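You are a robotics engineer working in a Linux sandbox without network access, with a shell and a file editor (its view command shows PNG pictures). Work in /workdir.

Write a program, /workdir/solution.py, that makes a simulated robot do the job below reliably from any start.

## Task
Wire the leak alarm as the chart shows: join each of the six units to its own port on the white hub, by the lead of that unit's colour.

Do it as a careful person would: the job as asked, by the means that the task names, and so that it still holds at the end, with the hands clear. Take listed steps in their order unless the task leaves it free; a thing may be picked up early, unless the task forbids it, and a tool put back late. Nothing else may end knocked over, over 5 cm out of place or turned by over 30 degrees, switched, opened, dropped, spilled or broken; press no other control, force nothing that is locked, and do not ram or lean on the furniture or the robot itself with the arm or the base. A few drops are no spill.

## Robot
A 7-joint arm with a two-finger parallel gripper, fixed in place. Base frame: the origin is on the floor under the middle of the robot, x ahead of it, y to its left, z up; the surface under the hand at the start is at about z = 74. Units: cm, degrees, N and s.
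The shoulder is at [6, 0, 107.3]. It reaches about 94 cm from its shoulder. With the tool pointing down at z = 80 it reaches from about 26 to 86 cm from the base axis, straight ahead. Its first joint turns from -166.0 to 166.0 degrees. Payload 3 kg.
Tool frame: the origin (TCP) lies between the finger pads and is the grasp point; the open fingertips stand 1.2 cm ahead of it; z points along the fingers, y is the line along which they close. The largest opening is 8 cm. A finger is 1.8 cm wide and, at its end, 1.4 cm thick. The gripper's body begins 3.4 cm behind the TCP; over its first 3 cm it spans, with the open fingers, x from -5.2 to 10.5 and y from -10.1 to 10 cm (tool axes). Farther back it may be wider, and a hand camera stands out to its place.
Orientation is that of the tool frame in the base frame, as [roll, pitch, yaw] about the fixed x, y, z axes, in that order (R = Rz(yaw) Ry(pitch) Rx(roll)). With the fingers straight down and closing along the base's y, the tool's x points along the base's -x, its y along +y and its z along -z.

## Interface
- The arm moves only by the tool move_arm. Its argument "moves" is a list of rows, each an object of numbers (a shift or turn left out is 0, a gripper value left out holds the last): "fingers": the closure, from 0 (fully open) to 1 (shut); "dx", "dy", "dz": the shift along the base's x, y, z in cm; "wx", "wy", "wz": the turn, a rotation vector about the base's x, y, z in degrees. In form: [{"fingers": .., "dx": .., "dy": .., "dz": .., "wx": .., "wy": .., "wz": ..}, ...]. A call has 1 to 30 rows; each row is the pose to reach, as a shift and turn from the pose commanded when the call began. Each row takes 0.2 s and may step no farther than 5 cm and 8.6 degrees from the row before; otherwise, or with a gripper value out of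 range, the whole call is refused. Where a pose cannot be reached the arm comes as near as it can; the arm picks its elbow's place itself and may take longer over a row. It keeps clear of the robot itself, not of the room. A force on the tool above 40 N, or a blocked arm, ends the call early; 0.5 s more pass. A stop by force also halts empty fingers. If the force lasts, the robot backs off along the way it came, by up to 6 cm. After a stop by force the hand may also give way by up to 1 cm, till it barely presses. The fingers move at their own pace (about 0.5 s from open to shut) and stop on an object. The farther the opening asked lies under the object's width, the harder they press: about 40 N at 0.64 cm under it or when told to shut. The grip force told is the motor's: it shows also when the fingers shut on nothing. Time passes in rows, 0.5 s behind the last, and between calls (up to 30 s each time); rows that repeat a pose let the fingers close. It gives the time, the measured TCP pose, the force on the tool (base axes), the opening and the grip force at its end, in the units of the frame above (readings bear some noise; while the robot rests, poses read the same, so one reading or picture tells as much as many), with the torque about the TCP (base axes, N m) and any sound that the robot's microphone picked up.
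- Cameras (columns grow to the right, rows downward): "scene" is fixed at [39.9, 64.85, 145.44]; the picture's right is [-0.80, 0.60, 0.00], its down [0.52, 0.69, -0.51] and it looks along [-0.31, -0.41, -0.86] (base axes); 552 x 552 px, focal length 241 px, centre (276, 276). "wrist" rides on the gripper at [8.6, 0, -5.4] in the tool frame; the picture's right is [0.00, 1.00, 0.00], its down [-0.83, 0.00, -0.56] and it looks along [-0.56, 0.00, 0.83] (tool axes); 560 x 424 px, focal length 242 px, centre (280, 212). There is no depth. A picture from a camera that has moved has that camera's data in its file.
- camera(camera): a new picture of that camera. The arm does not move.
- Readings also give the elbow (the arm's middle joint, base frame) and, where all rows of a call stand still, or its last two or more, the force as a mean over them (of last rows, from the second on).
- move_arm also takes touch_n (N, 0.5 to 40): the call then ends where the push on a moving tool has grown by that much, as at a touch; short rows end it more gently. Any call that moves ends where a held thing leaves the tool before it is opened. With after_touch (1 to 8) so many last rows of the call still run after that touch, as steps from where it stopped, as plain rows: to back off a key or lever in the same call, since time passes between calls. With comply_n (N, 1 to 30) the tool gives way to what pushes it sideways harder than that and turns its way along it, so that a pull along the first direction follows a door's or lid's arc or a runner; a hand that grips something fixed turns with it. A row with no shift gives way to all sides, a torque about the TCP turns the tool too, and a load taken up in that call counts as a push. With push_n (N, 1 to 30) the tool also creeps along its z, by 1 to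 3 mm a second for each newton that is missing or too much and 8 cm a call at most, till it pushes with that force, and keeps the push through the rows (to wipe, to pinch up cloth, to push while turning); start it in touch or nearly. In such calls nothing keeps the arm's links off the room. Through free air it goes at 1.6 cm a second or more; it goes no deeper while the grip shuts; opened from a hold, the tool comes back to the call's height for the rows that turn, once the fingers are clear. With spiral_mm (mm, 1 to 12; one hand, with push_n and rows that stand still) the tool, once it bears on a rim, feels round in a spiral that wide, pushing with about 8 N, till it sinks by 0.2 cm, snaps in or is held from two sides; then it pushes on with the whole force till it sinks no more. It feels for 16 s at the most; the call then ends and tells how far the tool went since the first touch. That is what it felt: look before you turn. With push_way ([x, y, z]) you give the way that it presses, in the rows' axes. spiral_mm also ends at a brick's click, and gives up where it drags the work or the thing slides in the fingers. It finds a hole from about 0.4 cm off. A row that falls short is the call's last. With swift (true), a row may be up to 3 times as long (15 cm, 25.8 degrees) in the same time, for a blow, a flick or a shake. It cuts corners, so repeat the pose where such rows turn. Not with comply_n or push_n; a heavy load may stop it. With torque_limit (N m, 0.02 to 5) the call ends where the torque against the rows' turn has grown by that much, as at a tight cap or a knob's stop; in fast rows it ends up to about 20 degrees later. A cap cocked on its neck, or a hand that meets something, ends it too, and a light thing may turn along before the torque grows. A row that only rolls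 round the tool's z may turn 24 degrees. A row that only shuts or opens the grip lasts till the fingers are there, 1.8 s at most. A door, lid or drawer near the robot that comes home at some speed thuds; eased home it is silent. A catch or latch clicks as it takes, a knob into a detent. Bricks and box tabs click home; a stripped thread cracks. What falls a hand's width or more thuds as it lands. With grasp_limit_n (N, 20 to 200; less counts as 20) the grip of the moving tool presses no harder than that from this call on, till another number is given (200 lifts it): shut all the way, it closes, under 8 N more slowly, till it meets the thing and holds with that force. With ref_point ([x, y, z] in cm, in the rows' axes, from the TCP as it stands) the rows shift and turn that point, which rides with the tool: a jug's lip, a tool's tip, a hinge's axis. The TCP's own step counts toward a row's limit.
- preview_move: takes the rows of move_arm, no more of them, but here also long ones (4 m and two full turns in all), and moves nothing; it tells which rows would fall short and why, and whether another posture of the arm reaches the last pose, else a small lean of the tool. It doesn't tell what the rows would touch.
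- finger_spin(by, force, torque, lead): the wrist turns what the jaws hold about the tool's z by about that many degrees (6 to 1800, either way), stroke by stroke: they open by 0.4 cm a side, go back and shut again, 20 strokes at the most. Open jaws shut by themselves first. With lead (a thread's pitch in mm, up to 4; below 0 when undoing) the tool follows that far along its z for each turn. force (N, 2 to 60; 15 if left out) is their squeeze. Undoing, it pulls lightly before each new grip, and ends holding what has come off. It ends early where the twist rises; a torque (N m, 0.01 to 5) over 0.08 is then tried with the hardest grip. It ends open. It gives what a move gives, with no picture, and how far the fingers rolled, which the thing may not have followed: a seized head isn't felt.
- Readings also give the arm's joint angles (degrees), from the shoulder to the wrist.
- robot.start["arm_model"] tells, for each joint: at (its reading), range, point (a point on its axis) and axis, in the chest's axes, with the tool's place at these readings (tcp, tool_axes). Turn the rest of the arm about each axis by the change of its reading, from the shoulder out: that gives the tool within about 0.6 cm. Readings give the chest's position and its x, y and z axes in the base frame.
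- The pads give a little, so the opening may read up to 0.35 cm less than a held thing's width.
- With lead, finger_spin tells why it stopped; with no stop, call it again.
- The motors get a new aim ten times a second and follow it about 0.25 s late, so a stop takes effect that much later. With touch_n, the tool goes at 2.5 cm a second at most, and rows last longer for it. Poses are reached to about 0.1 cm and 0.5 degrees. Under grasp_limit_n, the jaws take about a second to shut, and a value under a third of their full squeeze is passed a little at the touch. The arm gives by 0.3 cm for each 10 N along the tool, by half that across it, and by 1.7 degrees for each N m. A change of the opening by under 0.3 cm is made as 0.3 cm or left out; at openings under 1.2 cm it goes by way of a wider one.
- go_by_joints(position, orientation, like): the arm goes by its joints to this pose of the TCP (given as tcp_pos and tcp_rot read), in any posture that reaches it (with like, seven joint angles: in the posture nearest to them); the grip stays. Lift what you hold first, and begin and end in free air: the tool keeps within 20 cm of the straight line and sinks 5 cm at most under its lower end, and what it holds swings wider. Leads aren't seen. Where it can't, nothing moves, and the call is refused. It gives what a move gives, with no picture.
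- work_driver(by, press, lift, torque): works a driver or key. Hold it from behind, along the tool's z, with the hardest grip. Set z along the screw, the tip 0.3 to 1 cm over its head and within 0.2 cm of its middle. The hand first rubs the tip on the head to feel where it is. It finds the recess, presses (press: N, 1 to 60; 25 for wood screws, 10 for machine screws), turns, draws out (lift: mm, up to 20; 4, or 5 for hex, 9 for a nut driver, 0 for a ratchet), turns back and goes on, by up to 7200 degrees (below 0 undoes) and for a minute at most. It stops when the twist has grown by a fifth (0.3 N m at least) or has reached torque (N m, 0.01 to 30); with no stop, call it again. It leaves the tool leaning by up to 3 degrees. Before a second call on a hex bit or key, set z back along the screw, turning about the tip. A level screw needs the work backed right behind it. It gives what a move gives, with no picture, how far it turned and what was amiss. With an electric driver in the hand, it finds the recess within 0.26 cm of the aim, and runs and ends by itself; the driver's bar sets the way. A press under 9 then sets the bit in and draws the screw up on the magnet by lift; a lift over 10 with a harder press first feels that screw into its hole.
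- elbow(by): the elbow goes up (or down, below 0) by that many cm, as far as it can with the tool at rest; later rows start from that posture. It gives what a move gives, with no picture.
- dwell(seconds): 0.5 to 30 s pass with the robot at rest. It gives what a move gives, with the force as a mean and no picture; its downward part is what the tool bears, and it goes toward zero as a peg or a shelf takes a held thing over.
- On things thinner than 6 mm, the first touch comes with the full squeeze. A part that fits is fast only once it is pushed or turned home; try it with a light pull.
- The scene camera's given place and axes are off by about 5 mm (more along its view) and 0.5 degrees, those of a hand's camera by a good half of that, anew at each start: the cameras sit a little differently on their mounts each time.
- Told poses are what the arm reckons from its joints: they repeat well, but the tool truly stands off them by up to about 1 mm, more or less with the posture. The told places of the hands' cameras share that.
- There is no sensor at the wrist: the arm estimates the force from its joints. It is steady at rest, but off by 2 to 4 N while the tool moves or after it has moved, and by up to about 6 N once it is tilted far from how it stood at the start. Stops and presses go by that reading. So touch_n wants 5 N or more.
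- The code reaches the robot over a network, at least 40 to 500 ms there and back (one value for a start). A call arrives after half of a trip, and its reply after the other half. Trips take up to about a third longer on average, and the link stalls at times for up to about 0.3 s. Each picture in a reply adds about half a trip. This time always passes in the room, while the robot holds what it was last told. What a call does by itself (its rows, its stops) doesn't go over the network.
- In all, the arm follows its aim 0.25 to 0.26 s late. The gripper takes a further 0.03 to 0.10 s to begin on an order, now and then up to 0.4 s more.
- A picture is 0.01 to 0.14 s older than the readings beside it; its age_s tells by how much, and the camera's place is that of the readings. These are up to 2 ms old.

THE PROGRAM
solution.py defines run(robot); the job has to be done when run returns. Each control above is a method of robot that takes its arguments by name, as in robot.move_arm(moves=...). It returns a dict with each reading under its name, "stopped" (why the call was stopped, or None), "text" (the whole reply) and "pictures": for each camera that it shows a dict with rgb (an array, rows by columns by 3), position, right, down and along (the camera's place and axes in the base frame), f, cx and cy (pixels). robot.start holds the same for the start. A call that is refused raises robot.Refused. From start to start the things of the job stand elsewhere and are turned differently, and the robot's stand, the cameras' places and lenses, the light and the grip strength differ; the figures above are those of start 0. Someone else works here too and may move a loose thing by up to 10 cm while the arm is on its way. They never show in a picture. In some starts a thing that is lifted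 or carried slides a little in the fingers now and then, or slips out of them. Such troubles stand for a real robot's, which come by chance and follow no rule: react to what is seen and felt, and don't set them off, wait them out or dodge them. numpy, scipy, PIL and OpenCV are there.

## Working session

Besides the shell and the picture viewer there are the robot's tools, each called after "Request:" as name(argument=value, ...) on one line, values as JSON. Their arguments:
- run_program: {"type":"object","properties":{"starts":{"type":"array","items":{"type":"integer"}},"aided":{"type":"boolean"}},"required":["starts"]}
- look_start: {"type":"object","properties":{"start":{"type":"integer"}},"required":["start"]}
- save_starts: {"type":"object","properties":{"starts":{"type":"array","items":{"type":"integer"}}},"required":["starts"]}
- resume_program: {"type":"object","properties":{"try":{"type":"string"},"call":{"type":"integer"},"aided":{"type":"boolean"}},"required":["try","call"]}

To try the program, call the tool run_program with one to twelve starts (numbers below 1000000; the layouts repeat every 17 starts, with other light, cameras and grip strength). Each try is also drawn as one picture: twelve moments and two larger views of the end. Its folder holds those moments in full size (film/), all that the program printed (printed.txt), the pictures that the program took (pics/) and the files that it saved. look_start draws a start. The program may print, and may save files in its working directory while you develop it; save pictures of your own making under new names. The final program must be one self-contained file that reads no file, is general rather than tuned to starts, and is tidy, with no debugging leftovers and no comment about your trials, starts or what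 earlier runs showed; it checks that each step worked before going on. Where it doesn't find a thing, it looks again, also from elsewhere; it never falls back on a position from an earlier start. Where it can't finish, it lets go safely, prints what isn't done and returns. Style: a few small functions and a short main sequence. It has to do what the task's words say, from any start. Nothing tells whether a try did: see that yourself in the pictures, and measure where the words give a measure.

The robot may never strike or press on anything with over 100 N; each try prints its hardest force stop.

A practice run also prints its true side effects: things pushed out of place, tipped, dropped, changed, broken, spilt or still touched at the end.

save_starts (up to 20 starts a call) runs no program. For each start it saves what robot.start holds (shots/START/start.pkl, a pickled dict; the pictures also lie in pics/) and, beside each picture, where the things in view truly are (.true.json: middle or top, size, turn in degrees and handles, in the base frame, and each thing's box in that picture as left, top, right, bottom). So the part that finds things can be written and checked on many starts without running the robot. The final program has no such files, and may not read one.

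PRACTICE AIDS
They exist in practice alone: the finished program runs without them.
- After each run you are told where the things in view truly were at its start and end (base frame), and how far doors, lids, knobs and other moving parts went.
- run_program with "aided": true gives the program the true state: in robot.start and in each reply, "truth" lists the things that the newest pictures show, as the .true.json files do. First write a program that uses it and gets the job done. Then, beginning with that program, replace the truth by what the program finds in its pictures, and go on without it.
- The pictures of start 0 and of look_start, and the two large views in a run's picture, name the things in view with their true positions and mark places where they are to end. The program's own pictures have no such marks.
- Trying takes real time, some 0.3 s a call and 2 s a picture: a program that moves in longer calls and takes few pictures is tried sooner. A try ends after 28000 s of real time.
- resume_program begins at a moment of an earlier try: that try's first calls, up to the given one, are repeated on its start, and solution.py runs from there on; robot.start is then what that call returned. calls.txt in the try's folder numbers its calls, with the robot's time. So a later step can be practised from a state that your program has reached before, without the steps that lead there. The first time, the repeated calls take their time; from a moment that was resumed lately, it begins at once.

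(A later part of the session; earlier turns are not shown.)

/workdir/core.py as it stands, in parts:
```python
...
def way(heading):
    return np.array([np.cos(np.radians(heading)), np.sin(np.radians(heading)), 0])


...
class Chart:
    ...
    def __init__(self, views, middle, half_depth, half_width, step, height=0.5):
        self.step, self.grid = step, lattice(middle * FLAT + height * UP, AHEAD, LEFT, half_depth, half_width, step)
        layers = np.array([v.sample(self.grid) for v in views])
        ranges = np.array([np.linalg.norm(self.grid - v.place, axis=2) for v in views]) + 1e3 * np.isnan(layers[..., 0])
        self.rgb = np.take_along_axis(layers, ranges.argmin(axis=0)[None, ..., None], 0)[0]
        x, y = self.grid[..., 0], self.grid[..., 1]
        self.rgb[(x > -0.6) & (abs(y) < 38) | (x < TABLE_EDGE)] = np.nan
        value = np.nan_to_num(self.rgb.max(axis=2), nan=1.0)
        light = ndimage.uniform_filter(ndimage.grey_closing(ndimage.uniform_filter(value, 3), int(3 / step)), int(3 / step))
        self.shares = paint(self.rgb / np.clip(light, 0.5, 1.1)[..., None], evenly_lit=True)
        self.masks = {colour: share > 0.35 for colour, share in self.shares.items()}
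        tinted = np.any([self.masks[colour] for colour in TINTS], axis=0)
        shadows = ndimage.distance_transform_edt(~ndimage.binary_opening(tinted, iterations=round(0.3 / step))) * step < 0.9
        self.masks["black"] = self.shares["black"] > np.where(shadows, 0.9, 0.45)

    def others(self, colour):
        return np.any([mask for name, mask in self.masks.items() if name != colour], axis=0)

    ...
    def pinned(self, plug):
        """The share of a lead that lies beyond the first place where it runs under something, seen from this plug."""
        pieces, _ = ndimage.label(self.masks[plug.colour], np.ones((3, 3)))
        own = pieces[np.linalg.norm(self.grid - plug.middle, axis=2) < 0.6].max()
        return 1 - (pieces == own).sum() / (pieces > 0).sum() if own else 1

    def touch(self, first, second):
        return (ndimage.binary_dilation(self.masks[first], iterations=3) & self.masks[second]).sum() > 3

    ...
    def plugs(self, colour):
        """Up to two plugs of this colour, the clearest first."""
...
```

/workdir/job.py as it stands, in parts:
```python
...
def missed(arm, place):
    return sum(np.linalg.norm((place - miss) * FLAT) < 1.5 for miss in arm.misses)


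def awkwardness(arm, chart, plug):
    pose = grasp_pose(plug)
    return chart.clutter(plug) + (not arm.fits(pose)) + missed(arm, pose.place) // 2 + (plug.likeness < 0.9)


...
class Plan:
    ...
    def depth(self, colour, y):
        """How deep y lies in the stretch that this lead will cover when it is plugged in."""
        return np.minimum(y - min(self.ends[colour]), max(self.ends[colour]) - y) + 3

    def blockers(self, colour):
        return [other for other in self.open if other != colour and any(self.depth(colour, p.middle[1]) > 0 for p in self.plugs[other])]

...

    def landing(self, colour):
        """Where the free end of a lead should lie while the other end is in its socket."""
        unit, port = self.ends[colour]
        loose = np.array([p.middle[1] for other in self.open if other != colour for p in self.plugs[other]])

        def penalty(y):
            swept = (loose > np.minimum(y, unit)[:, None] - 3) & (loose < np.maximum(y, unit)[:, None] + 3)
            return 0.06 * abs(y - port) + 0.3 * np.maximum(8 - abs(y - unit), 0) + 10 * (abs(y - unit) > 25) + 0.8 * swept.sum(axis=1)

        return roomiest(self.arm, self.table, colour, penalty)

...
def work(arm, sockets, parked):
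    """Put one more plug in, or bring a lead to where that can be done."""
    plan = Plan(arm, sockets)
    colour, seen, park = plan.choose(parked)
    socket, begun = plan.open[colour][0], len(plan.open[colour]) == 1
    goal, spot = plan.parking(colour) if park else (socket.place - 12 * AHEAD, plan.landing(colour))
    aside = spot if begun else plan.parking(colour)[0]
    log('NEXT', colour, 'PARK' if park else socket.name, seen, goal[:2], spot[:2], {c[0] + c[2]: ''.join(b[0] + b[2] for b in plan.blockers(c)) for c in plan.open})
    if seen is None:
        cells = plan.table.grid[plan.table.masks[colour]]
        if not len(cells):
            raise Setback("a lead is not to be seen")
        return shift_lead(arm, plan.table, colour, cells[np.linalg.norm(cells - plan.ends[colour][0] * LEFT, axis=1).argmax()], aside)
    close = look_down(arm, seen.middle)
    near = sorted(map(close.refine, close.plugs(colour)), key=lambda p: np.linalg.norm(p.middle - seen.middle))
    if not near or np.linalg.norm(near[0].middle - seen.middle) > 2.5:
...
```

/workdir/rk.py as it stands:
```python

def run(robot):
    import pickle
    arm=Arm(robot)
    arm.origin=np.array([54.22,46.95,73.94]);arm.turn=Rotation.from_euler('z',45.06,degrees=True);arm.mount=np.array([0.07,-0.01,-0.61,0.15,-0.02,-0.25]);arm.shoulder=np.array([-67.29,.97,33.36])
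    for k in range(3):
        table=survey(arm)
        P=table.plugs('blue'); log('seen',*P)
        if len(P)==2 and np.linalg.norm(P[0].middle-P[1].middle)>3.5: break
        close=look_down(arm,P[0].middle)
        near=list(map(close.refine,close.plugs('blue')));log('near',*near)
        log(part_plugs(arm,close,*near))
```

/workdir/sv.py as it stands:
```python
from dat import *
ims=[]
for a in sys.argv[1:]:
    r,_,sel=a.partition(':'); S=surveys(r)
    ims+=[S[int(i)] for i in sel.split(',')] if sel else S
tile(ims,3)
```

View /workdir/v/a.png

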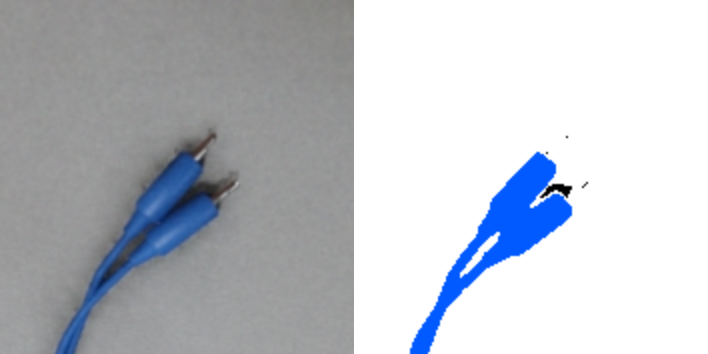

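```bash
cd /workdir && python - <<'E'
s=open('core.py').read()
a=s.index("        shadows = ndimage.distance_transform_edt"); b=s.index("    def others(self")
s=s[:a]+'''        from_plugs = ndimage.distance_transform_edt(~ndimage.binary_opening(tinted, iterations=round(0.3 / step))) * step
        # Dark pixels by a coloured plug are its shadow or its pin, unless they join a black lead farther off.
        dark = self.shares["black"] > np.where(from_plugs < 0.9, 0.9, 0.45)
        self.masks["black"] = ndimage.binary_propagation(dark & (from_plugs > 2), np.ones((3, 3)), dark)

'''+s[b:]
open('core.py','w').write(s)
s=open('job.py').read()
a=s.index("    def blockers(self, colour):"); b=s.index("    def landing(self, colour):")
s=s[:a]+'''    def blocked(self, colour, others):
        return any(self.depth(colour, plug.middle[1]) > 0 for other in others for plug in self.plugs[other])

    def detours(self, first, colours):
        """How many of these leads have to be put aside, if this one is taken first and no plug is to be buried."""
        rest = colours - {first}
        return self.blocked(first, rest) + min((self.detours(colour, rest) for colour in rest), default=0)

    def choose(self, parked):
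        """The lead to take, its plug (or None), and whether it is only to be put out of the way."""
        options = []
        for colour, left in self.open.items():
            blocked = len(left) == 2 and self.blocked(colour, set(self.open) - {colour})
            cost = self.detours(colour, set(self.open)) + blocked * (0.2 + 2 * parked.count(colour)) if len(left) == 2 else -9
            crossed = any(self.table.touch(colour, other) for other in self.ends if other != colour)
            park = blocked and parked.count(colour) < 2
            for plug in self.plugs[colour]:
                trouble = min(3 * awkwardness(self.arm, self.table, plug), 2.5) + missed(self.arm, plug.middle) + 6 * crossed * self.table.pinned(plug)
                options.append((cost + trouble + 0.005 * abs(left[0].y), colour, plug, park))
            options.append((cost + 9, colour, None, park))
        return min(options, key=lambda option: option[0])[1:]

'''+s[b:]
s=s.replace(", {c[0] + c[2]: ''.join(b[0] + b[2] for b in plan.blockers(c)) for c in plan.open})",")")
open('job.py','w').write(s)
E
cat core.py job.py rk.py dev.py > solution.py
```

```text
(no output)
```

Request:
resume_program(try="010_start0", call=252, aided=true)

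```text
start 0: the program ran to its end; ended at 645 s after 6 calls; force stops 0; side effects: none; picture: runs/012_start0/film.png
truly, at the start (base frame, cm): blue lead middle [33.4, 37.2, 74.5]; blue plug middle [38.7, 49.3, 74.6], turned -37.0 degrees; blue plug middle [42.4, 47.0, 74.6], turned -39.0 degrees; green lead middle [17.6, 42.3, 74.2]; green plug middle [26.3, 52.2, 74.6], turned -47.0 degrees; green plug middle [29.0, 48.9, 74.6], turned -45.0 degrees; yellow lead middle [60.7, 6.9, 74.2]; yellow plug middle [62.9, 20.0, 74.6], turned -19.0 degrees; yellow plug middle [67.1, 18.5, 74.6], turned -19.0 degrees; red lead middle [37.6, 36.5, 74.3]; red plug middle [48.3, 44.1, 74.6], turned -60.0 degrees; red plug middle [49.8, 40.1, 74.6], turned -61.0 degrees; purple lead middle [23.9, 50.3, 74.2]; purple plug middle [30.8, 60.8, 74.6], turned -49.0 degrees; purple plug middle [34.5, 58.3, 74.6], turned -42.0 degrees; black lead middle [44.9, 23.7, 74.2]
truly, at the end (base frame, cm): blue lead middle [5.2, 64.9, 74.9]; blue plug middle [16.6, 70.6, 74.6], turned -86.0 degrees; blue plug middle [15.9, 69.2, 74.6], turned 82.0 degrees; green lead middle [35.1, 49.2, 76.0]; green plug middle [48.3, 51.1, 78.8], turned -45.0 degrees; green plug middle [37.3, 62.0, 78.8], turned -45.0 degrees; yellow lead middle [38.4, 45.0, 75.8]; yellow plug middle [50.2, 49.1, 78.8], turned -45.0 degrees; yellow plug middle [42.6, 56.7, 78.8], turned -45.0 degrees; red lead middle [52.0, 27.6, 77.2]; red plug middle [42.7, 39.3, 74.6], turned 12.0 degrees; red plug middle [63.6, 35.3, 78.8], turned -45.0 degrees; purple lead middle [55.6, 28.6, 76.4]; purple plug middle [69.0, 30.1, 78.8], turned -45.0 degrees; purple plug middle [58.0, 41.0, 78.8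], turned -45.0 degrees; black lead middle [44.1, 38.9, 75.7]
```

```bash
cd /workdir; cat runs/012_start0/log.txt | cut -c1-220; python sv.py 012_start0
```

```text
[c6 p3 645s] seen <blue [-9.85 43.2   0.6 ] h-30 L0.96> <blue [-12.85  45.3    0.6 ] h130 L0.90>
```

View /workdir/v/a.png

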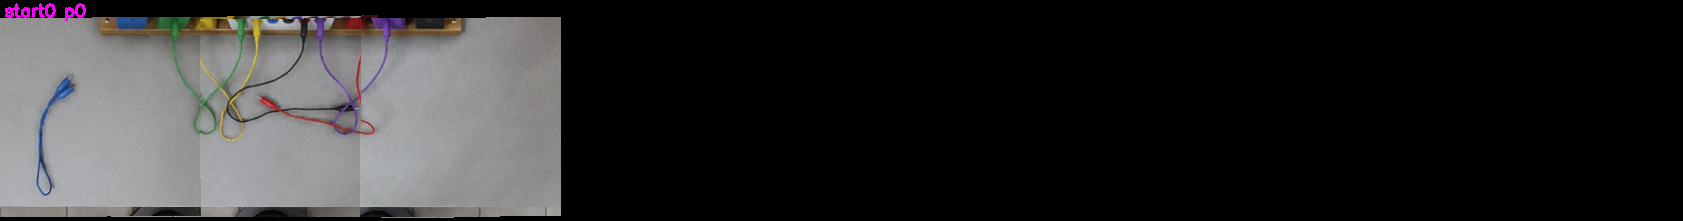

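```bash
cd /workdir && cat core.py
```

```text
import itertools
from typing import NamedTuple

import cv2
import numpy as np
from scipy import ndimage
from scipy.optimize import least_squares
from scipy.spatial.transform import Rotation

# Hue, saturation, and chroma beside a table of brightness 1.
TINTS = dict(red=(0, 0.81, 0.83), yellow=(50, 0.78, 0.98), green=(130, 0.56, 0.5), blue=(217, 0.77, 0.78), purple=(270, 0.57, 0.53))
TABLE, TABLE_EDGE, PORT_HEIGHT, PORT_PITCH, RING_RADIUS = 74.0, -33.0, 4.85, 2.8, 1.05
PLUG_RADIUS, PLUG_FRONT = 0.6, 1.45
PLUG_PROFILE = np.array([(-2.5, 0.19), (-2.45, 0.28), (-1.5, 0.44), (-1.3, 0.6), (1.35, 0.6), (1.45, 0.55)]).T
PIN = dict(red=0.9, purple=0.9, black=0.9, yellow=1.4, green=1.4, blue=1.4)
TILT, TIP_DROP, SAFE_HEIGHT, HANG = 25, 1.47, 14, 52
HUB_VIEWS = [(-12, 0, 18, 0, 0), (-9, 10, 13, -30, 20), (-7, 22, 12, 0, 25), (-8, 0, 9, 0, 25), (-7, -22, 12, 0, 25), (-9, -10, 13, 30, 20), (-5, 0, 15, 0, 0)]
FINGER_ROW = 272
AHEAD, LEFT, UP = np.eye(3)
FLAT = AHEAD + LEFT
HAND = np.vstack([np.mgrid[-x0:x1:5j, -y:y:15j, -z0:-z1:4j].reshape(3, -1).T for x0, x1, y, z0, z1 in (
    (0.9, 0.9, 2.6, -1.2, 1), (1.1, 1.1, 3.6, 1, 3.4), (2.2, 2.2, 10.1, 3.4, 6), (3.3, 3.3, 10.1, 6, 11),
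    (5.2, 0, 4, 4.5, 11), (0, 10.5, 2.6, 4.2, 11), (6, 6, 6, 11, 28))])


def way(heading):
    return np.array([np.cos(np.radians(heading)), np.sin(np.radians(heading)), 0])


def bearing(vector):
    return np.degrees(np.arctan2(vector[1], vector[0]))


def wrap(angle):
    return (angle + 180) % 360 - 180


def ramp(value, zero, one):
    return np.clip((value - zero) / (one - zero), 0, 1)


def attitude(heading, tilt, roll=0.0):
    return Rotation.from_euler("ZXY", [heading, roll, 180 - tilt], degrees=True)


def lattice(middle, first, second, half_first, half_second, step):
    """A grid of points round a middle; rows run along the first direction."""
    a, b = (np.arange(-round(half / step), round(half / step) + 1) * step for half in (half_first, half_second))
    return middle + a[:, None, None] * first + b[None, :, None] * second


class Plug(NamedTuple):
    colour: str
    middle: np.ndarray
    heading: float
    likeness: float = 1.0

    def along(self, distance):
        return self.middle + distance * way(self.heading)


class Socket(NamedTuple):
    colour: str
    y: float
    name: str

    @property
    def place(self):
        return np.array([0, self.y, PORT_HEIGHT])


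class Setback(Exception):
    """A step did not work out; the job goes on from a new look."""


class View:
    def __init__(self, picture, origin=np.zeros(3), turn=Rotation.identity()):
        axes = np.column_stack([picture[k] for k in ("right", "down", "along")])
        self.told = turn.inv().apply(picture["position"] - origin), turn.inv().as_matrix() @ axes
        self.place, self.axes = self.told
        self.f, self.centre = picture["f"], np.array([picture["cx"], picture["cy"]]) - 0.5
        rgb = picture["rgb"].astype(np.float32)
        pixels = rgb[:FINGER_ROW].reshape(-1, 3)
        grey = pixels[pixels.min(axis=1) >= 0.7 * pixels.max(axis=1)]
        self.rgb = rgb / np.median(grey, axis=0)

    def remount(self, mount):
        place, axes = self.told
        self.place, self.axes = place + axes @ mount[:3], axes @ Rotation.from_rotvec(mount[3:], degrees=True).as_matrix()
        return self

    def project(self, points):
        local = (points - self.place) @ self.axes
        return self.centre + self.f * local[..., :2] / np.maximum(local[..., 2:], 0.1)

    def cast(self, pixel, height):
        ray = self.axes @ np.r_[(pixel - self.centre) / self.f, 1]
        return self.place + ray * (height - self.place[2]) / ray[2]

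    def sample(self, points):
        uv = self.project(points).astype(np.float32)
        return cv2.remap(self.rgb[:FINGER_ROW], uv[..., 0], uv[..., 1], cv2.INTER_LINEAR, borderValue=(np.nan,) * 3)


def paint(rgb, evenly_lit=False):
    """How much of each lead colour every pixel holds, from 0 to 1."""
    rgb = cv2.GaussianBlur(np.nan_to_num(rgb, nan=1.0), (0, 0), 0.6)
    hue, saturation, value = cv2.split(cv2.cvtColor(rgb, cv2.COLOR_RGB2HSV))
    chroma = saturation * value
    shares = {"black": ramp(value, 0.68, 0.35) * ramp(chroma, 0.16, 0.08)}
    for name, (own_hue, own_saturation, own_chroma) in TINTS.items():
        strength = ramp(chroma / own_chroma, 0.15, 0.7) if evenly_lit else ramp(chroma, 0.06, 0.14)
        shares[name] = np.minimum(strength, ramp(saturation / own_saturation, 0.2, 0.8)) * ramp(abs(wrap(hue - own_hue)), 32, 20)
    return shares


def spot_ports(view):
    """Six blobs of six colours in a row at the ports' pitch, left to right, or None."""
    blobs = []
    for name, share in paint(view.rgb).items():
        _, _, stats, middles = cv2.connectedComponentsWithStats((share > 0.4).astype(np.uint8))
        for (_, _, w, h, area), middle in zip(stats[1:], middles[1:]):
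            point = view.cast(middle, TABLE + PORT_HEIGHT)
            scale = (point - view.place) @ view.axes[:, 2] / view.f
            if scale > 0 and 0.5 < area * scale**2 < 6 and max(w, h) * scale < 4:
                blobs.append((name, point))
    best, found = 0.6, None
    points = np.array([point for _, point in blobs])
    for left, right in itertools.permutations(points, 2):
        if abs(np.linalg.norm(right - left) / PORT_PITCH - 5) < 0.5 and np.cross(right - view.place, left - view.place)[2] > 0:
            gaps = np.linalg.norm(np.linspace(left, right, 6)[:, None] - points, axis=2)
            row = dict(blobs[i] for i in gaps.argmin(axis=1))
            if len(row) == 6 and gaps.min(axis=1).max() < best:
                best, found = gaps.min(axis=1).max(), row
    return found


def ring_pixel(view, middle, heading):
    """Pixel of the middle of the coloured ring that lies near this point, or None."""
    for _ in range(4):
        grid = lattice(middle, UP, way(heading + 90), 1.4, 1.4, 0.04)
        pale, radius = view.sample(grid).min(axis=2), np.linalg.norm(grid - middle, axis=2)
        if np.isnan(pale).any():
            return None
        white, dark = np.percentile(pale[radius > 1.2], 70), np.median(pale[radius < 0.8])
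        ink = np.clip(2 * (white - pale) / max(white - dark, 0.01) - 0.5, 0, 1) * (radius < 1.35)
        ink[radius < 0.5] = 1
        middle = np.tensordot(ink, grid, 2) / ink.sum()
    return view.project(middle) if abs(ink.sum() * 0.04**2 / (np.pi * RING_RADIUS**2) - 1) < 0.25 else None


def fit_hub(views):
    """The hub's middle and heading, fitted together with the error of the camera's mount."""
    def port(x, k):
        return [x[0], x[1], PORT_HEIGHT] + (2.5 - k) * PORT_PITCH * way(x[2] + 90)

    def misfit(x):
        return np.concatenate([v.remount(x[3:]).project(port(x, k)) - pixel for v, k, pixel in seen] + [1.5 * x[3:]])

    x = np.zeros(9)
    for _ in range(3):
        seen = [(v, k, ring_pixel(v.remount(x[3:]), port(x, k), x[2])) for v in views for k in range(6)]
        seen = [sight for sight in seen if sight[2] is not None]
        x = least_squares(misfit, x, loss="soft_l1").x
    log('hub', len(seen), np.median(abs(misfit(x))), x)
    return np.array([x[0], x[1], 0]), x[2], x[3:]


def spot_units(view, side):
    """The sockets on one side of the hub: silver rims with one colour all round them."""
    step = 0.04
    grid = lattice(PORT_HEIGHT * UP + 22.5 * side * LEFT, UP, LEFT, 1.4, 11.5, step)
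    rgb = np.nan_to_num(view.sample(grid))
    radius = np.linalg.norm(lattice(0, UP, LEFT, 1, 1, step), axis=2)
    rim, near, around = ((radius > a) & (radius < b) for a, b in ((0.22, 0.4), (-1, 0.7), (0.55, 1)))
    match = cv2.filter2D(rgb.min(axis=2), -1, rim / rim.sum() - near / near.sum())
    match -= cv2.filter2D(rgb.max(axis=2), -1, (radius < 0.2) / (radius < 0.2).sum() - near / near.sum())
    found = {}
    for name, share in paint(rgb).items():
        score = match * (cv2.erode(share, around.astype(np.uint8)) > 0.4) * (abs(grid[..., 2] - PORT_HEIGHT) < 0.4)
        if score.max() > 0.03:
            found[name] = score.max(), grid[np.unravel_index(score.argmax(), score.shape)]
    return found


class Chart:
    """The table seen from straight above, pieced together from views."""

    def __init__(self, views, middle, half_depth, half_width, step, height=0.5):
        self.step, self.grid = step, lattice(middle * FLAT + height * UP, AHEAD, LEFT, half_depth, half_width, step)
        layers = np.array([v.sample(self.grid) for v in views])
        ranges = np.array([np.linalg.norm(self.grid - v.place, axis=2) for v in views]) + 1e3 * np.isnan(layers[..., 0])
        self.rgb = np.take_along_axis(layers, ranges.argmin(axis=0)[None, ..., None], 0)[0]
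        x, y = self.grid[..., 0], self.grid[..., 1]
        self.rgb[(x > -0.6) & (abs(y) < 38) | (x < TABLE_EDGE)] = np.nan
        value = np.nan_to_num(self.rgb.max(axis=2), nan=1.0)
        light = ndimage.uniform_filter(ndimage.grey_closing(ndimage.uniform_filter(value, 3), int(3 / step)), int(3 / step))
        self.shares = paint(self.rgb / np.clip(light, 0.5, 1.1)[..., None], evenly_lit=True)
        self.masks = {colour: share > 0.35 for colour, share in self.shares.items()}
        tinted = np.any([self.masks[colour] for colour in TINTS], axis=0)
        from_plugs = ndimage.distance_transform_edt(~ndimage.binary_opening(tinted, iterations=round(0.3 / step))) * step
        # Dark pixels by a coloured plug are its shadow or its pin, unless they join a black lead farther off.
        dark = self.shares["black"] > np.where(from_plugs < 0.9, 0.9, 0.45)
        self.masks["black"] = ndimage.binary_propagation(dark & (from_plugs > 2), np.ones((3, 3)), dark)

    def others(self, colour):
        return np.any([mask for name, mask in self.masks.items() if name != colour], axis=0)

    def clutter(self, plug):
        """The area of cords and plugs that lie where the fingers go to take this plug."""
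        offset = self.grid - plug.middle
        t, s = offset @ way(plug.heading), abs(offset @ way(plug.heading + 90))
        blocked = self.others(plug.colour) & ~(self.masks["black"] & (s < 1)) | self.masks[plug.colour] & (s > 1.1)
        return (blocked & (t > -2.6) & (t < 1.5) & (s < 2.6)).sum() * self.step**2

    def room(self, colour):
        """Every cell's distance from the nearest lead of another colour, the board or the table's edge."""
        return ndimage.distance_transform_edt(~self.others(colour) & ~np.isnan(self.rgb[..., 0])) * self.step

    def pinned(self, plug):
        """The share of a lead that lies beyond the first place where it runs under something, seen from this plug."""
        pieces, _ = ndimage.label(self.masks[plug.colour], np.ones((3, 3)))
        own = pieces[np.linalg.norm(self.grid - plug.middle, axis=2) < 0.6].max()
        return 1 - (pieces == own).sum() / (pieces > 0).sum() if own else 1

    def touch(self, first, second):
        return (ndimage.binary_dilation(self.masks[first], iterations=3) & self.masks[second]).sum() > 3

    def length_from(self, colour, end):
        """Every cell's distance from an end of a lead, along that lead, up to 20."""
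        cord = ndimage.binary_dilation(self.masks[colour], iterations=round(0.7 / self.step))
        reached, length = np.linalg.norm(self.grid - end, axis=2) < 1, 0
        for _ in range(20):
            length = length + ~reached
            reached = ndimage.binary_dilation(reached, iterations=round(1.2 / self.step), mask=cord)
        return length

    def pinches(self, colour, end):
        """Where two fingers fit round this lead: how well, the place, the lead's heading and its length from the end."""
        offsets = lattice(0, AHEAD, LEFT, 3.2, 3.2, self.step)
        others, own = (mask.astype(np.float32) * self.step**2 for mask in (self.others(colour), self.masks[colour]))
        length, found = self.length_from(colour, end), []
        for heading in range(0, 180, 15):
            t, s = abs(offsets @ way(heading)), abs(offsets @ way(heading + 90))
            line, hand = (t < 1.3) & (s < 0.13), (t < 1.4) & (s < 2.6)
            score = cv2.filter2D(self.shares[colour], -1, line / line.sum())
            score -= 2 * cv2.filter2D(others, -1, 1.0 * hand) + cv2.filter2D(own, -1, 1.0 * hand * (s > 0.9))
            peaks = (score > 0.35) & (score == ndimage.maximum_filter(score, round(1 / self.step)))
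            found += zip(score[peaks], self.grid[peaks], itertools.repeat(heading), length[peaks])
        return found

    def refine(self, plug):
        """The place and heading at which a plug's shape best covers its colour."""
        near = np.linalg.norm(self.grid - plug.middle, axis=2) < 4
        cells, share = self.grid[near] - plug.middle, self.shares[plug.colour][near]

        def misfit(x):
            t, s = ((cells - [x[0], x[1], 0]) @ way(plug.heading + x[2] + turn) for turn in (0, 90))
            return ramp(np.interp(t, *PLUG_PROFILE) - abs(s), -0.15, 0.15) * ramp(PLUG_FRONT - t, -0.15, 0.15) - share

        x = least_squares(misfit, np.zeros(3), x_scale=[0.1, 0.1, 3]).x
        return plug._replace(middle=plug.middle + [x[0], x[1], 0], heading=plug.heading + x[2])

    def gap(self, socket):
        """How far the plug stands out of this socket, or None where there is none."""
        x, s = self.grid[..., 0], abs(self.grid[..., 1] - socket.y)
        share, zone = self.shares[socket.colour], (x < -1.8) & (x > -6) & (s < 1.1)
        gaps = np.arange(-0.5, 1.6, 0.05)
        errors = [abs((s < np.interp(x + PLUG_FRONT + gap, *PLUG_PROFILE)) - share)[zone].sum() for gap in gaps]
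        return gaps[np.argmin(errors)] if share[(x < -1.8) & (x > -2.7) & (s < 0.4)].mean() > 0.45 else None

    def plugs(self, colour):
        """Up to two plugs of this colour, the clearest first."""
        offsets = lattice(0, AHEAD, LEFT, 3.6, 3.6, self.step)
        scores = []
        headings = np.arange(-180, 180, 10)
        for heading in headings:
            t, s = offsets @ way(heading), abs(offsets @ way(heading + 90))
            body, tail = (abs(t) < 1.35) & (s < 0.55), (t < -1.5) & (t > -3.2) & (s < 0.25)
            flanks, nose = (abs(t) < 1.4) & (s > 0.8) & (s < 1.3), (t > 1.7) & (t < 3) & (s < 0.4)
            kernel = body / body.sum() + 0.25 * tail / tail.sum() - 0.6 * flanks / flanks.sum() - 0.25 * nose / nose.sum()
            scores.append(cv2.filter2D(self.shares[colour], -1, kernel, borderType=cv2.BORDER_CONSTANT))
        best, score, found = np.argmax(scores, axis=0), np.max(scores, axis=0), []
        while len(found) < 2 and score.max() > 0.68:
            cell = np.unravel_index(score.argmax(), score.shape)
            found.append(Plug(colour, self.grid[cell] + 0.1 * UP, headings[best[cell]], score[cell]))
            offset = self.grid - self.grid[cell]
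            score[(abs(offset @ way(found[-1].heading)) < 3.4) & (abs(offset @ way(found[-1].heading + 90)) < 1)] = 0
        return found


def filled(view, plug):
    """The share of the outline of a plug's body that shows its colour."""
    angles = np.linspace(0, 2 * np.pi, 24)[:, None]
    rim = 0.5 * (np.cos(angles) * way(plug.heading + 90) + np.sin(angles) * UP)
    pixels = view.project(np.vstack([plug.along(t) + rim for t in (-1.3, 1.0)])).round().astype(np.int32)
    inside = cv2.fillConvexPoly(np.zeros(view.rgb.shape[:2], np.uint8), cv2.convexHull(pixels), 1)
    return (paint(view.rgb)[plug.colour] * inside).sum() / max(inside.sum(), 1)


class Pose(NamedTuple):
    place: np.ndarray
    heading: float = 0.0
    tilt: float = TILT

    def shifted(self, shift):
        return self._replace(place=self.place + shift)


class Arm:
    """The robot, worked in a frame that can be moved onto the board."""

    def __init__(self, robot):
        self.robot, self.reading = robot, robot.start
        self.origin, self.turn, self.mount = np.zeros(3), Rotation.identity(), np.zeros(6)
        self.shoulder = np.array([6.0, 0, 107.3])
        self.seated, self.misses, self.snapped = [], [], False

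    def reframe(self, origin, heading):
        turn = Rotation.from_euler("z", heading, degrees=True)
        self.shoulder = turn.inv().apply(self.shoulder - origin)
        self.origin, self.turn = self.origin + self.turn.apply(origin), self.turn * turn

    @property
    def rotation(self):
        return self.turn.inv() * Rotation.from_euler("xyz", self.reading["tcp_rot"], degrees=True)

    @property
    def pose(self):
        heading, _, pitch = self.rotation.as_euler("ZXY", degrees=True)
        return Pose(self.turn.inv().apply(self.reading["tcp_pos"] - self.origin), heading, wrap(180 - pitch))

    @property
    def holding(self):
        return self.reading["gripper_width"] > 0.15 and self.reading["finger_force"] > 5

    def reaches(self, pose):
        axis = attitude(pose.heading, pose.tilt).apply(UP)
        wrist = pose.place - 21 * axis - self.shoulder
        return 24 < np.hypot(wrist @ axis, np.linalg.norm(np.cross(wrist, axis)) - 8.8) < 70.5

    def fits(self, pose):
        """Whether the hand reaches this pose and keeps off the board, the chart and the seated plugs."""
        x, y, z = (pose.place + attitude(pose.heading, pose.tilt).apply(HAND)).T
        hits = (x > -1) & (abs(y) < 39) & (z < 13) | (x > 6 + 0.35 * z) & (abs(y) < 24) & (z < 41)
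        for socket in self.seated:
            hits |= (x > -4.5) & (abs(y - socket.y) < 1.3) & (z < 6)
        return self.reaches(pose) and not hits.any()

    def call(self, rows, **options):
        self.reading = self.robot.move_arm(moves=rows, **options)
        self.snapped |= "snap" in self.reading["text"]
        return self.reading["stopped"]

    def flatten(self, pose):
        """A pose as five numbers, with the heading that lies within the wrist's range."""
        middle = bearing(pose.place - self.shoulder) + 45
        return np.r_[pose.place, middle + wrap(pose.heading - middle), pose.tilt]

    def move(self, *poses, opening=None, pace=4.0, **options):
        """Go through the poses; gives why the arm stopped early, or None."""
        path = [self.flatten(self.pose)]
        for goal in map(self.flatten, poses):
            step = goal - path[-1]
            count = int(max(np.linalg.norm(step[:3]) / pace, np.linalg.norm(step[3:]) / 7)) + 1
            path += list(np.linspace(path[-1], goal, count + 1)[1:])
        path = path[1:] + path[-1:]
        grip = {} if opening is None else {"fingers": 1 - opening / 8}
        for first in range(0, len(path), 30):
            rows = []
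            for point in path[first:first + 30]:
                shift = self.turn.apply(point[:3] - self.pose.place)
                twist = self.turn.apply((attitude(*point[3:]) * self.rotation.inv()).as_rotvec(degrees=True))
                rows.append(dict(zip(("dx", "dy", "dz", "wx", "wy", "wz"), np.r_[shift, twist].tolist()), **grip))
            if self.call(rows, **options):
                break
        return self.reading["stopped"]

    def travel(self, pose, height=SAFE_HEIGHT, **options):
        """Up, across and down, so as to pass over the board and the cords."""
        here = self.pose
        over = [p.shifted(max(height - p.place[2], 0) * UP) for p in (here, pose)]
        return self.move(*over, pose, **options)

    def grip(self, opening):
        self.call([{"fingers": 1 - opening / 8}] * 3)
        return self.reading["gripper_width"]

    def picture(self):
        return self.robot.camera(camera="wrist")["pictures"]["wrist"]

    def look(self, picture=None):
        return View(picture or self.picture(), self.origin, self.turn).remount(self.mount)


def find_hub(arm):
    """Look round for the hub and move the arm's frame roughly onto it; gives the ports, left to right."""
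    start = bearing(arm.pose.place - arm.shoulder)
    ports = spot_ports(View(arm.robot.start["pictures"]["wrist"]))
    for heading in np.clip(start + np.sign(start) * np.array([-20, 20, -60, 60, -100, 0, -40]), -110, 110):
        if not ports:
            arm.move(Pose(arm.shoulder + 38 * way(heading) - 2 * UP, heading, 15))
            ports = spot_ports(arm.look())
    if not ports:
        raise Setback("the hub was not found")
    row = np.array(list(ports.values()))
    arm.reframe(row.mean(axis=0) - PORT_HEIGHT * UP, bearing(row[0] - row[-1]) - 90)
    return [Socket(colour, (2.5 - k) * PORT_PITCH, "port") for k, colour in enumerate(ports)]


def feel_table(arm):
    """Touch a bare spot with the fingertips and put the frame's floor there."""
    arm.move(Pose(np.array([-14, 0, 26]), 0, -5), opening=2.2)
    table = Chart([arm.look()], -16 * AHEAD, 8, 24, 0.15)
    spot = table.grid.reshape(-1, 3)[table.room(None).argmax()] * FLAT
    arm.travel(Pose(spot + 3.5 * UP))
    if not arm.move(Pose(spot), touch_n=6, pace=0.15):
        raise Setback("the table was not felt")
    log('table', arm.pose.place, arm.origin, arm.reading['ft_force'])
    arm.reframe((arm.pose.place[2] - TIP_DROP) * UP, 0)
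    arm.move(arm.pose.shifted(12 * UP))


def find_board(arm):
    """Move the arm's frame exactly onto the hub; gives the twelve sockets."""
    ports = find_hub(arm)
    feel_table(arm)
    pictures = []
    for x, y, z, heading, tilt in HUB_VIEWS:
        arm.move(Pose(np.array([x, y, z]), heading, tilt))
        pictures.append(arm.picture())
    middle, heading, arm.mount = fit_hub([arm.look(picture) for picture in pictures])
    arm.reframe(middle, heading)
    units = {}
    for side, picture in ((1, pictures[2]), (-1, pictures[4])):
        units.update({colour: Socket(colour, place[1], "unit") for colour, (_, place) in spot_units(arm.look(picture), side).items()})
    return [*units.values(), *ports]


def survey(arm):
    views = []
    for y in sorted((-32, 0, 32), reverse=bool(arm.pose.place[1] > 0)):
        arm.travel(Pose(np.array([-16, y, 30]), 0, -12))
        views.append(arm.look())
    return Chart(views, -16 * AHEAD, 19, 60, 0.15)
```

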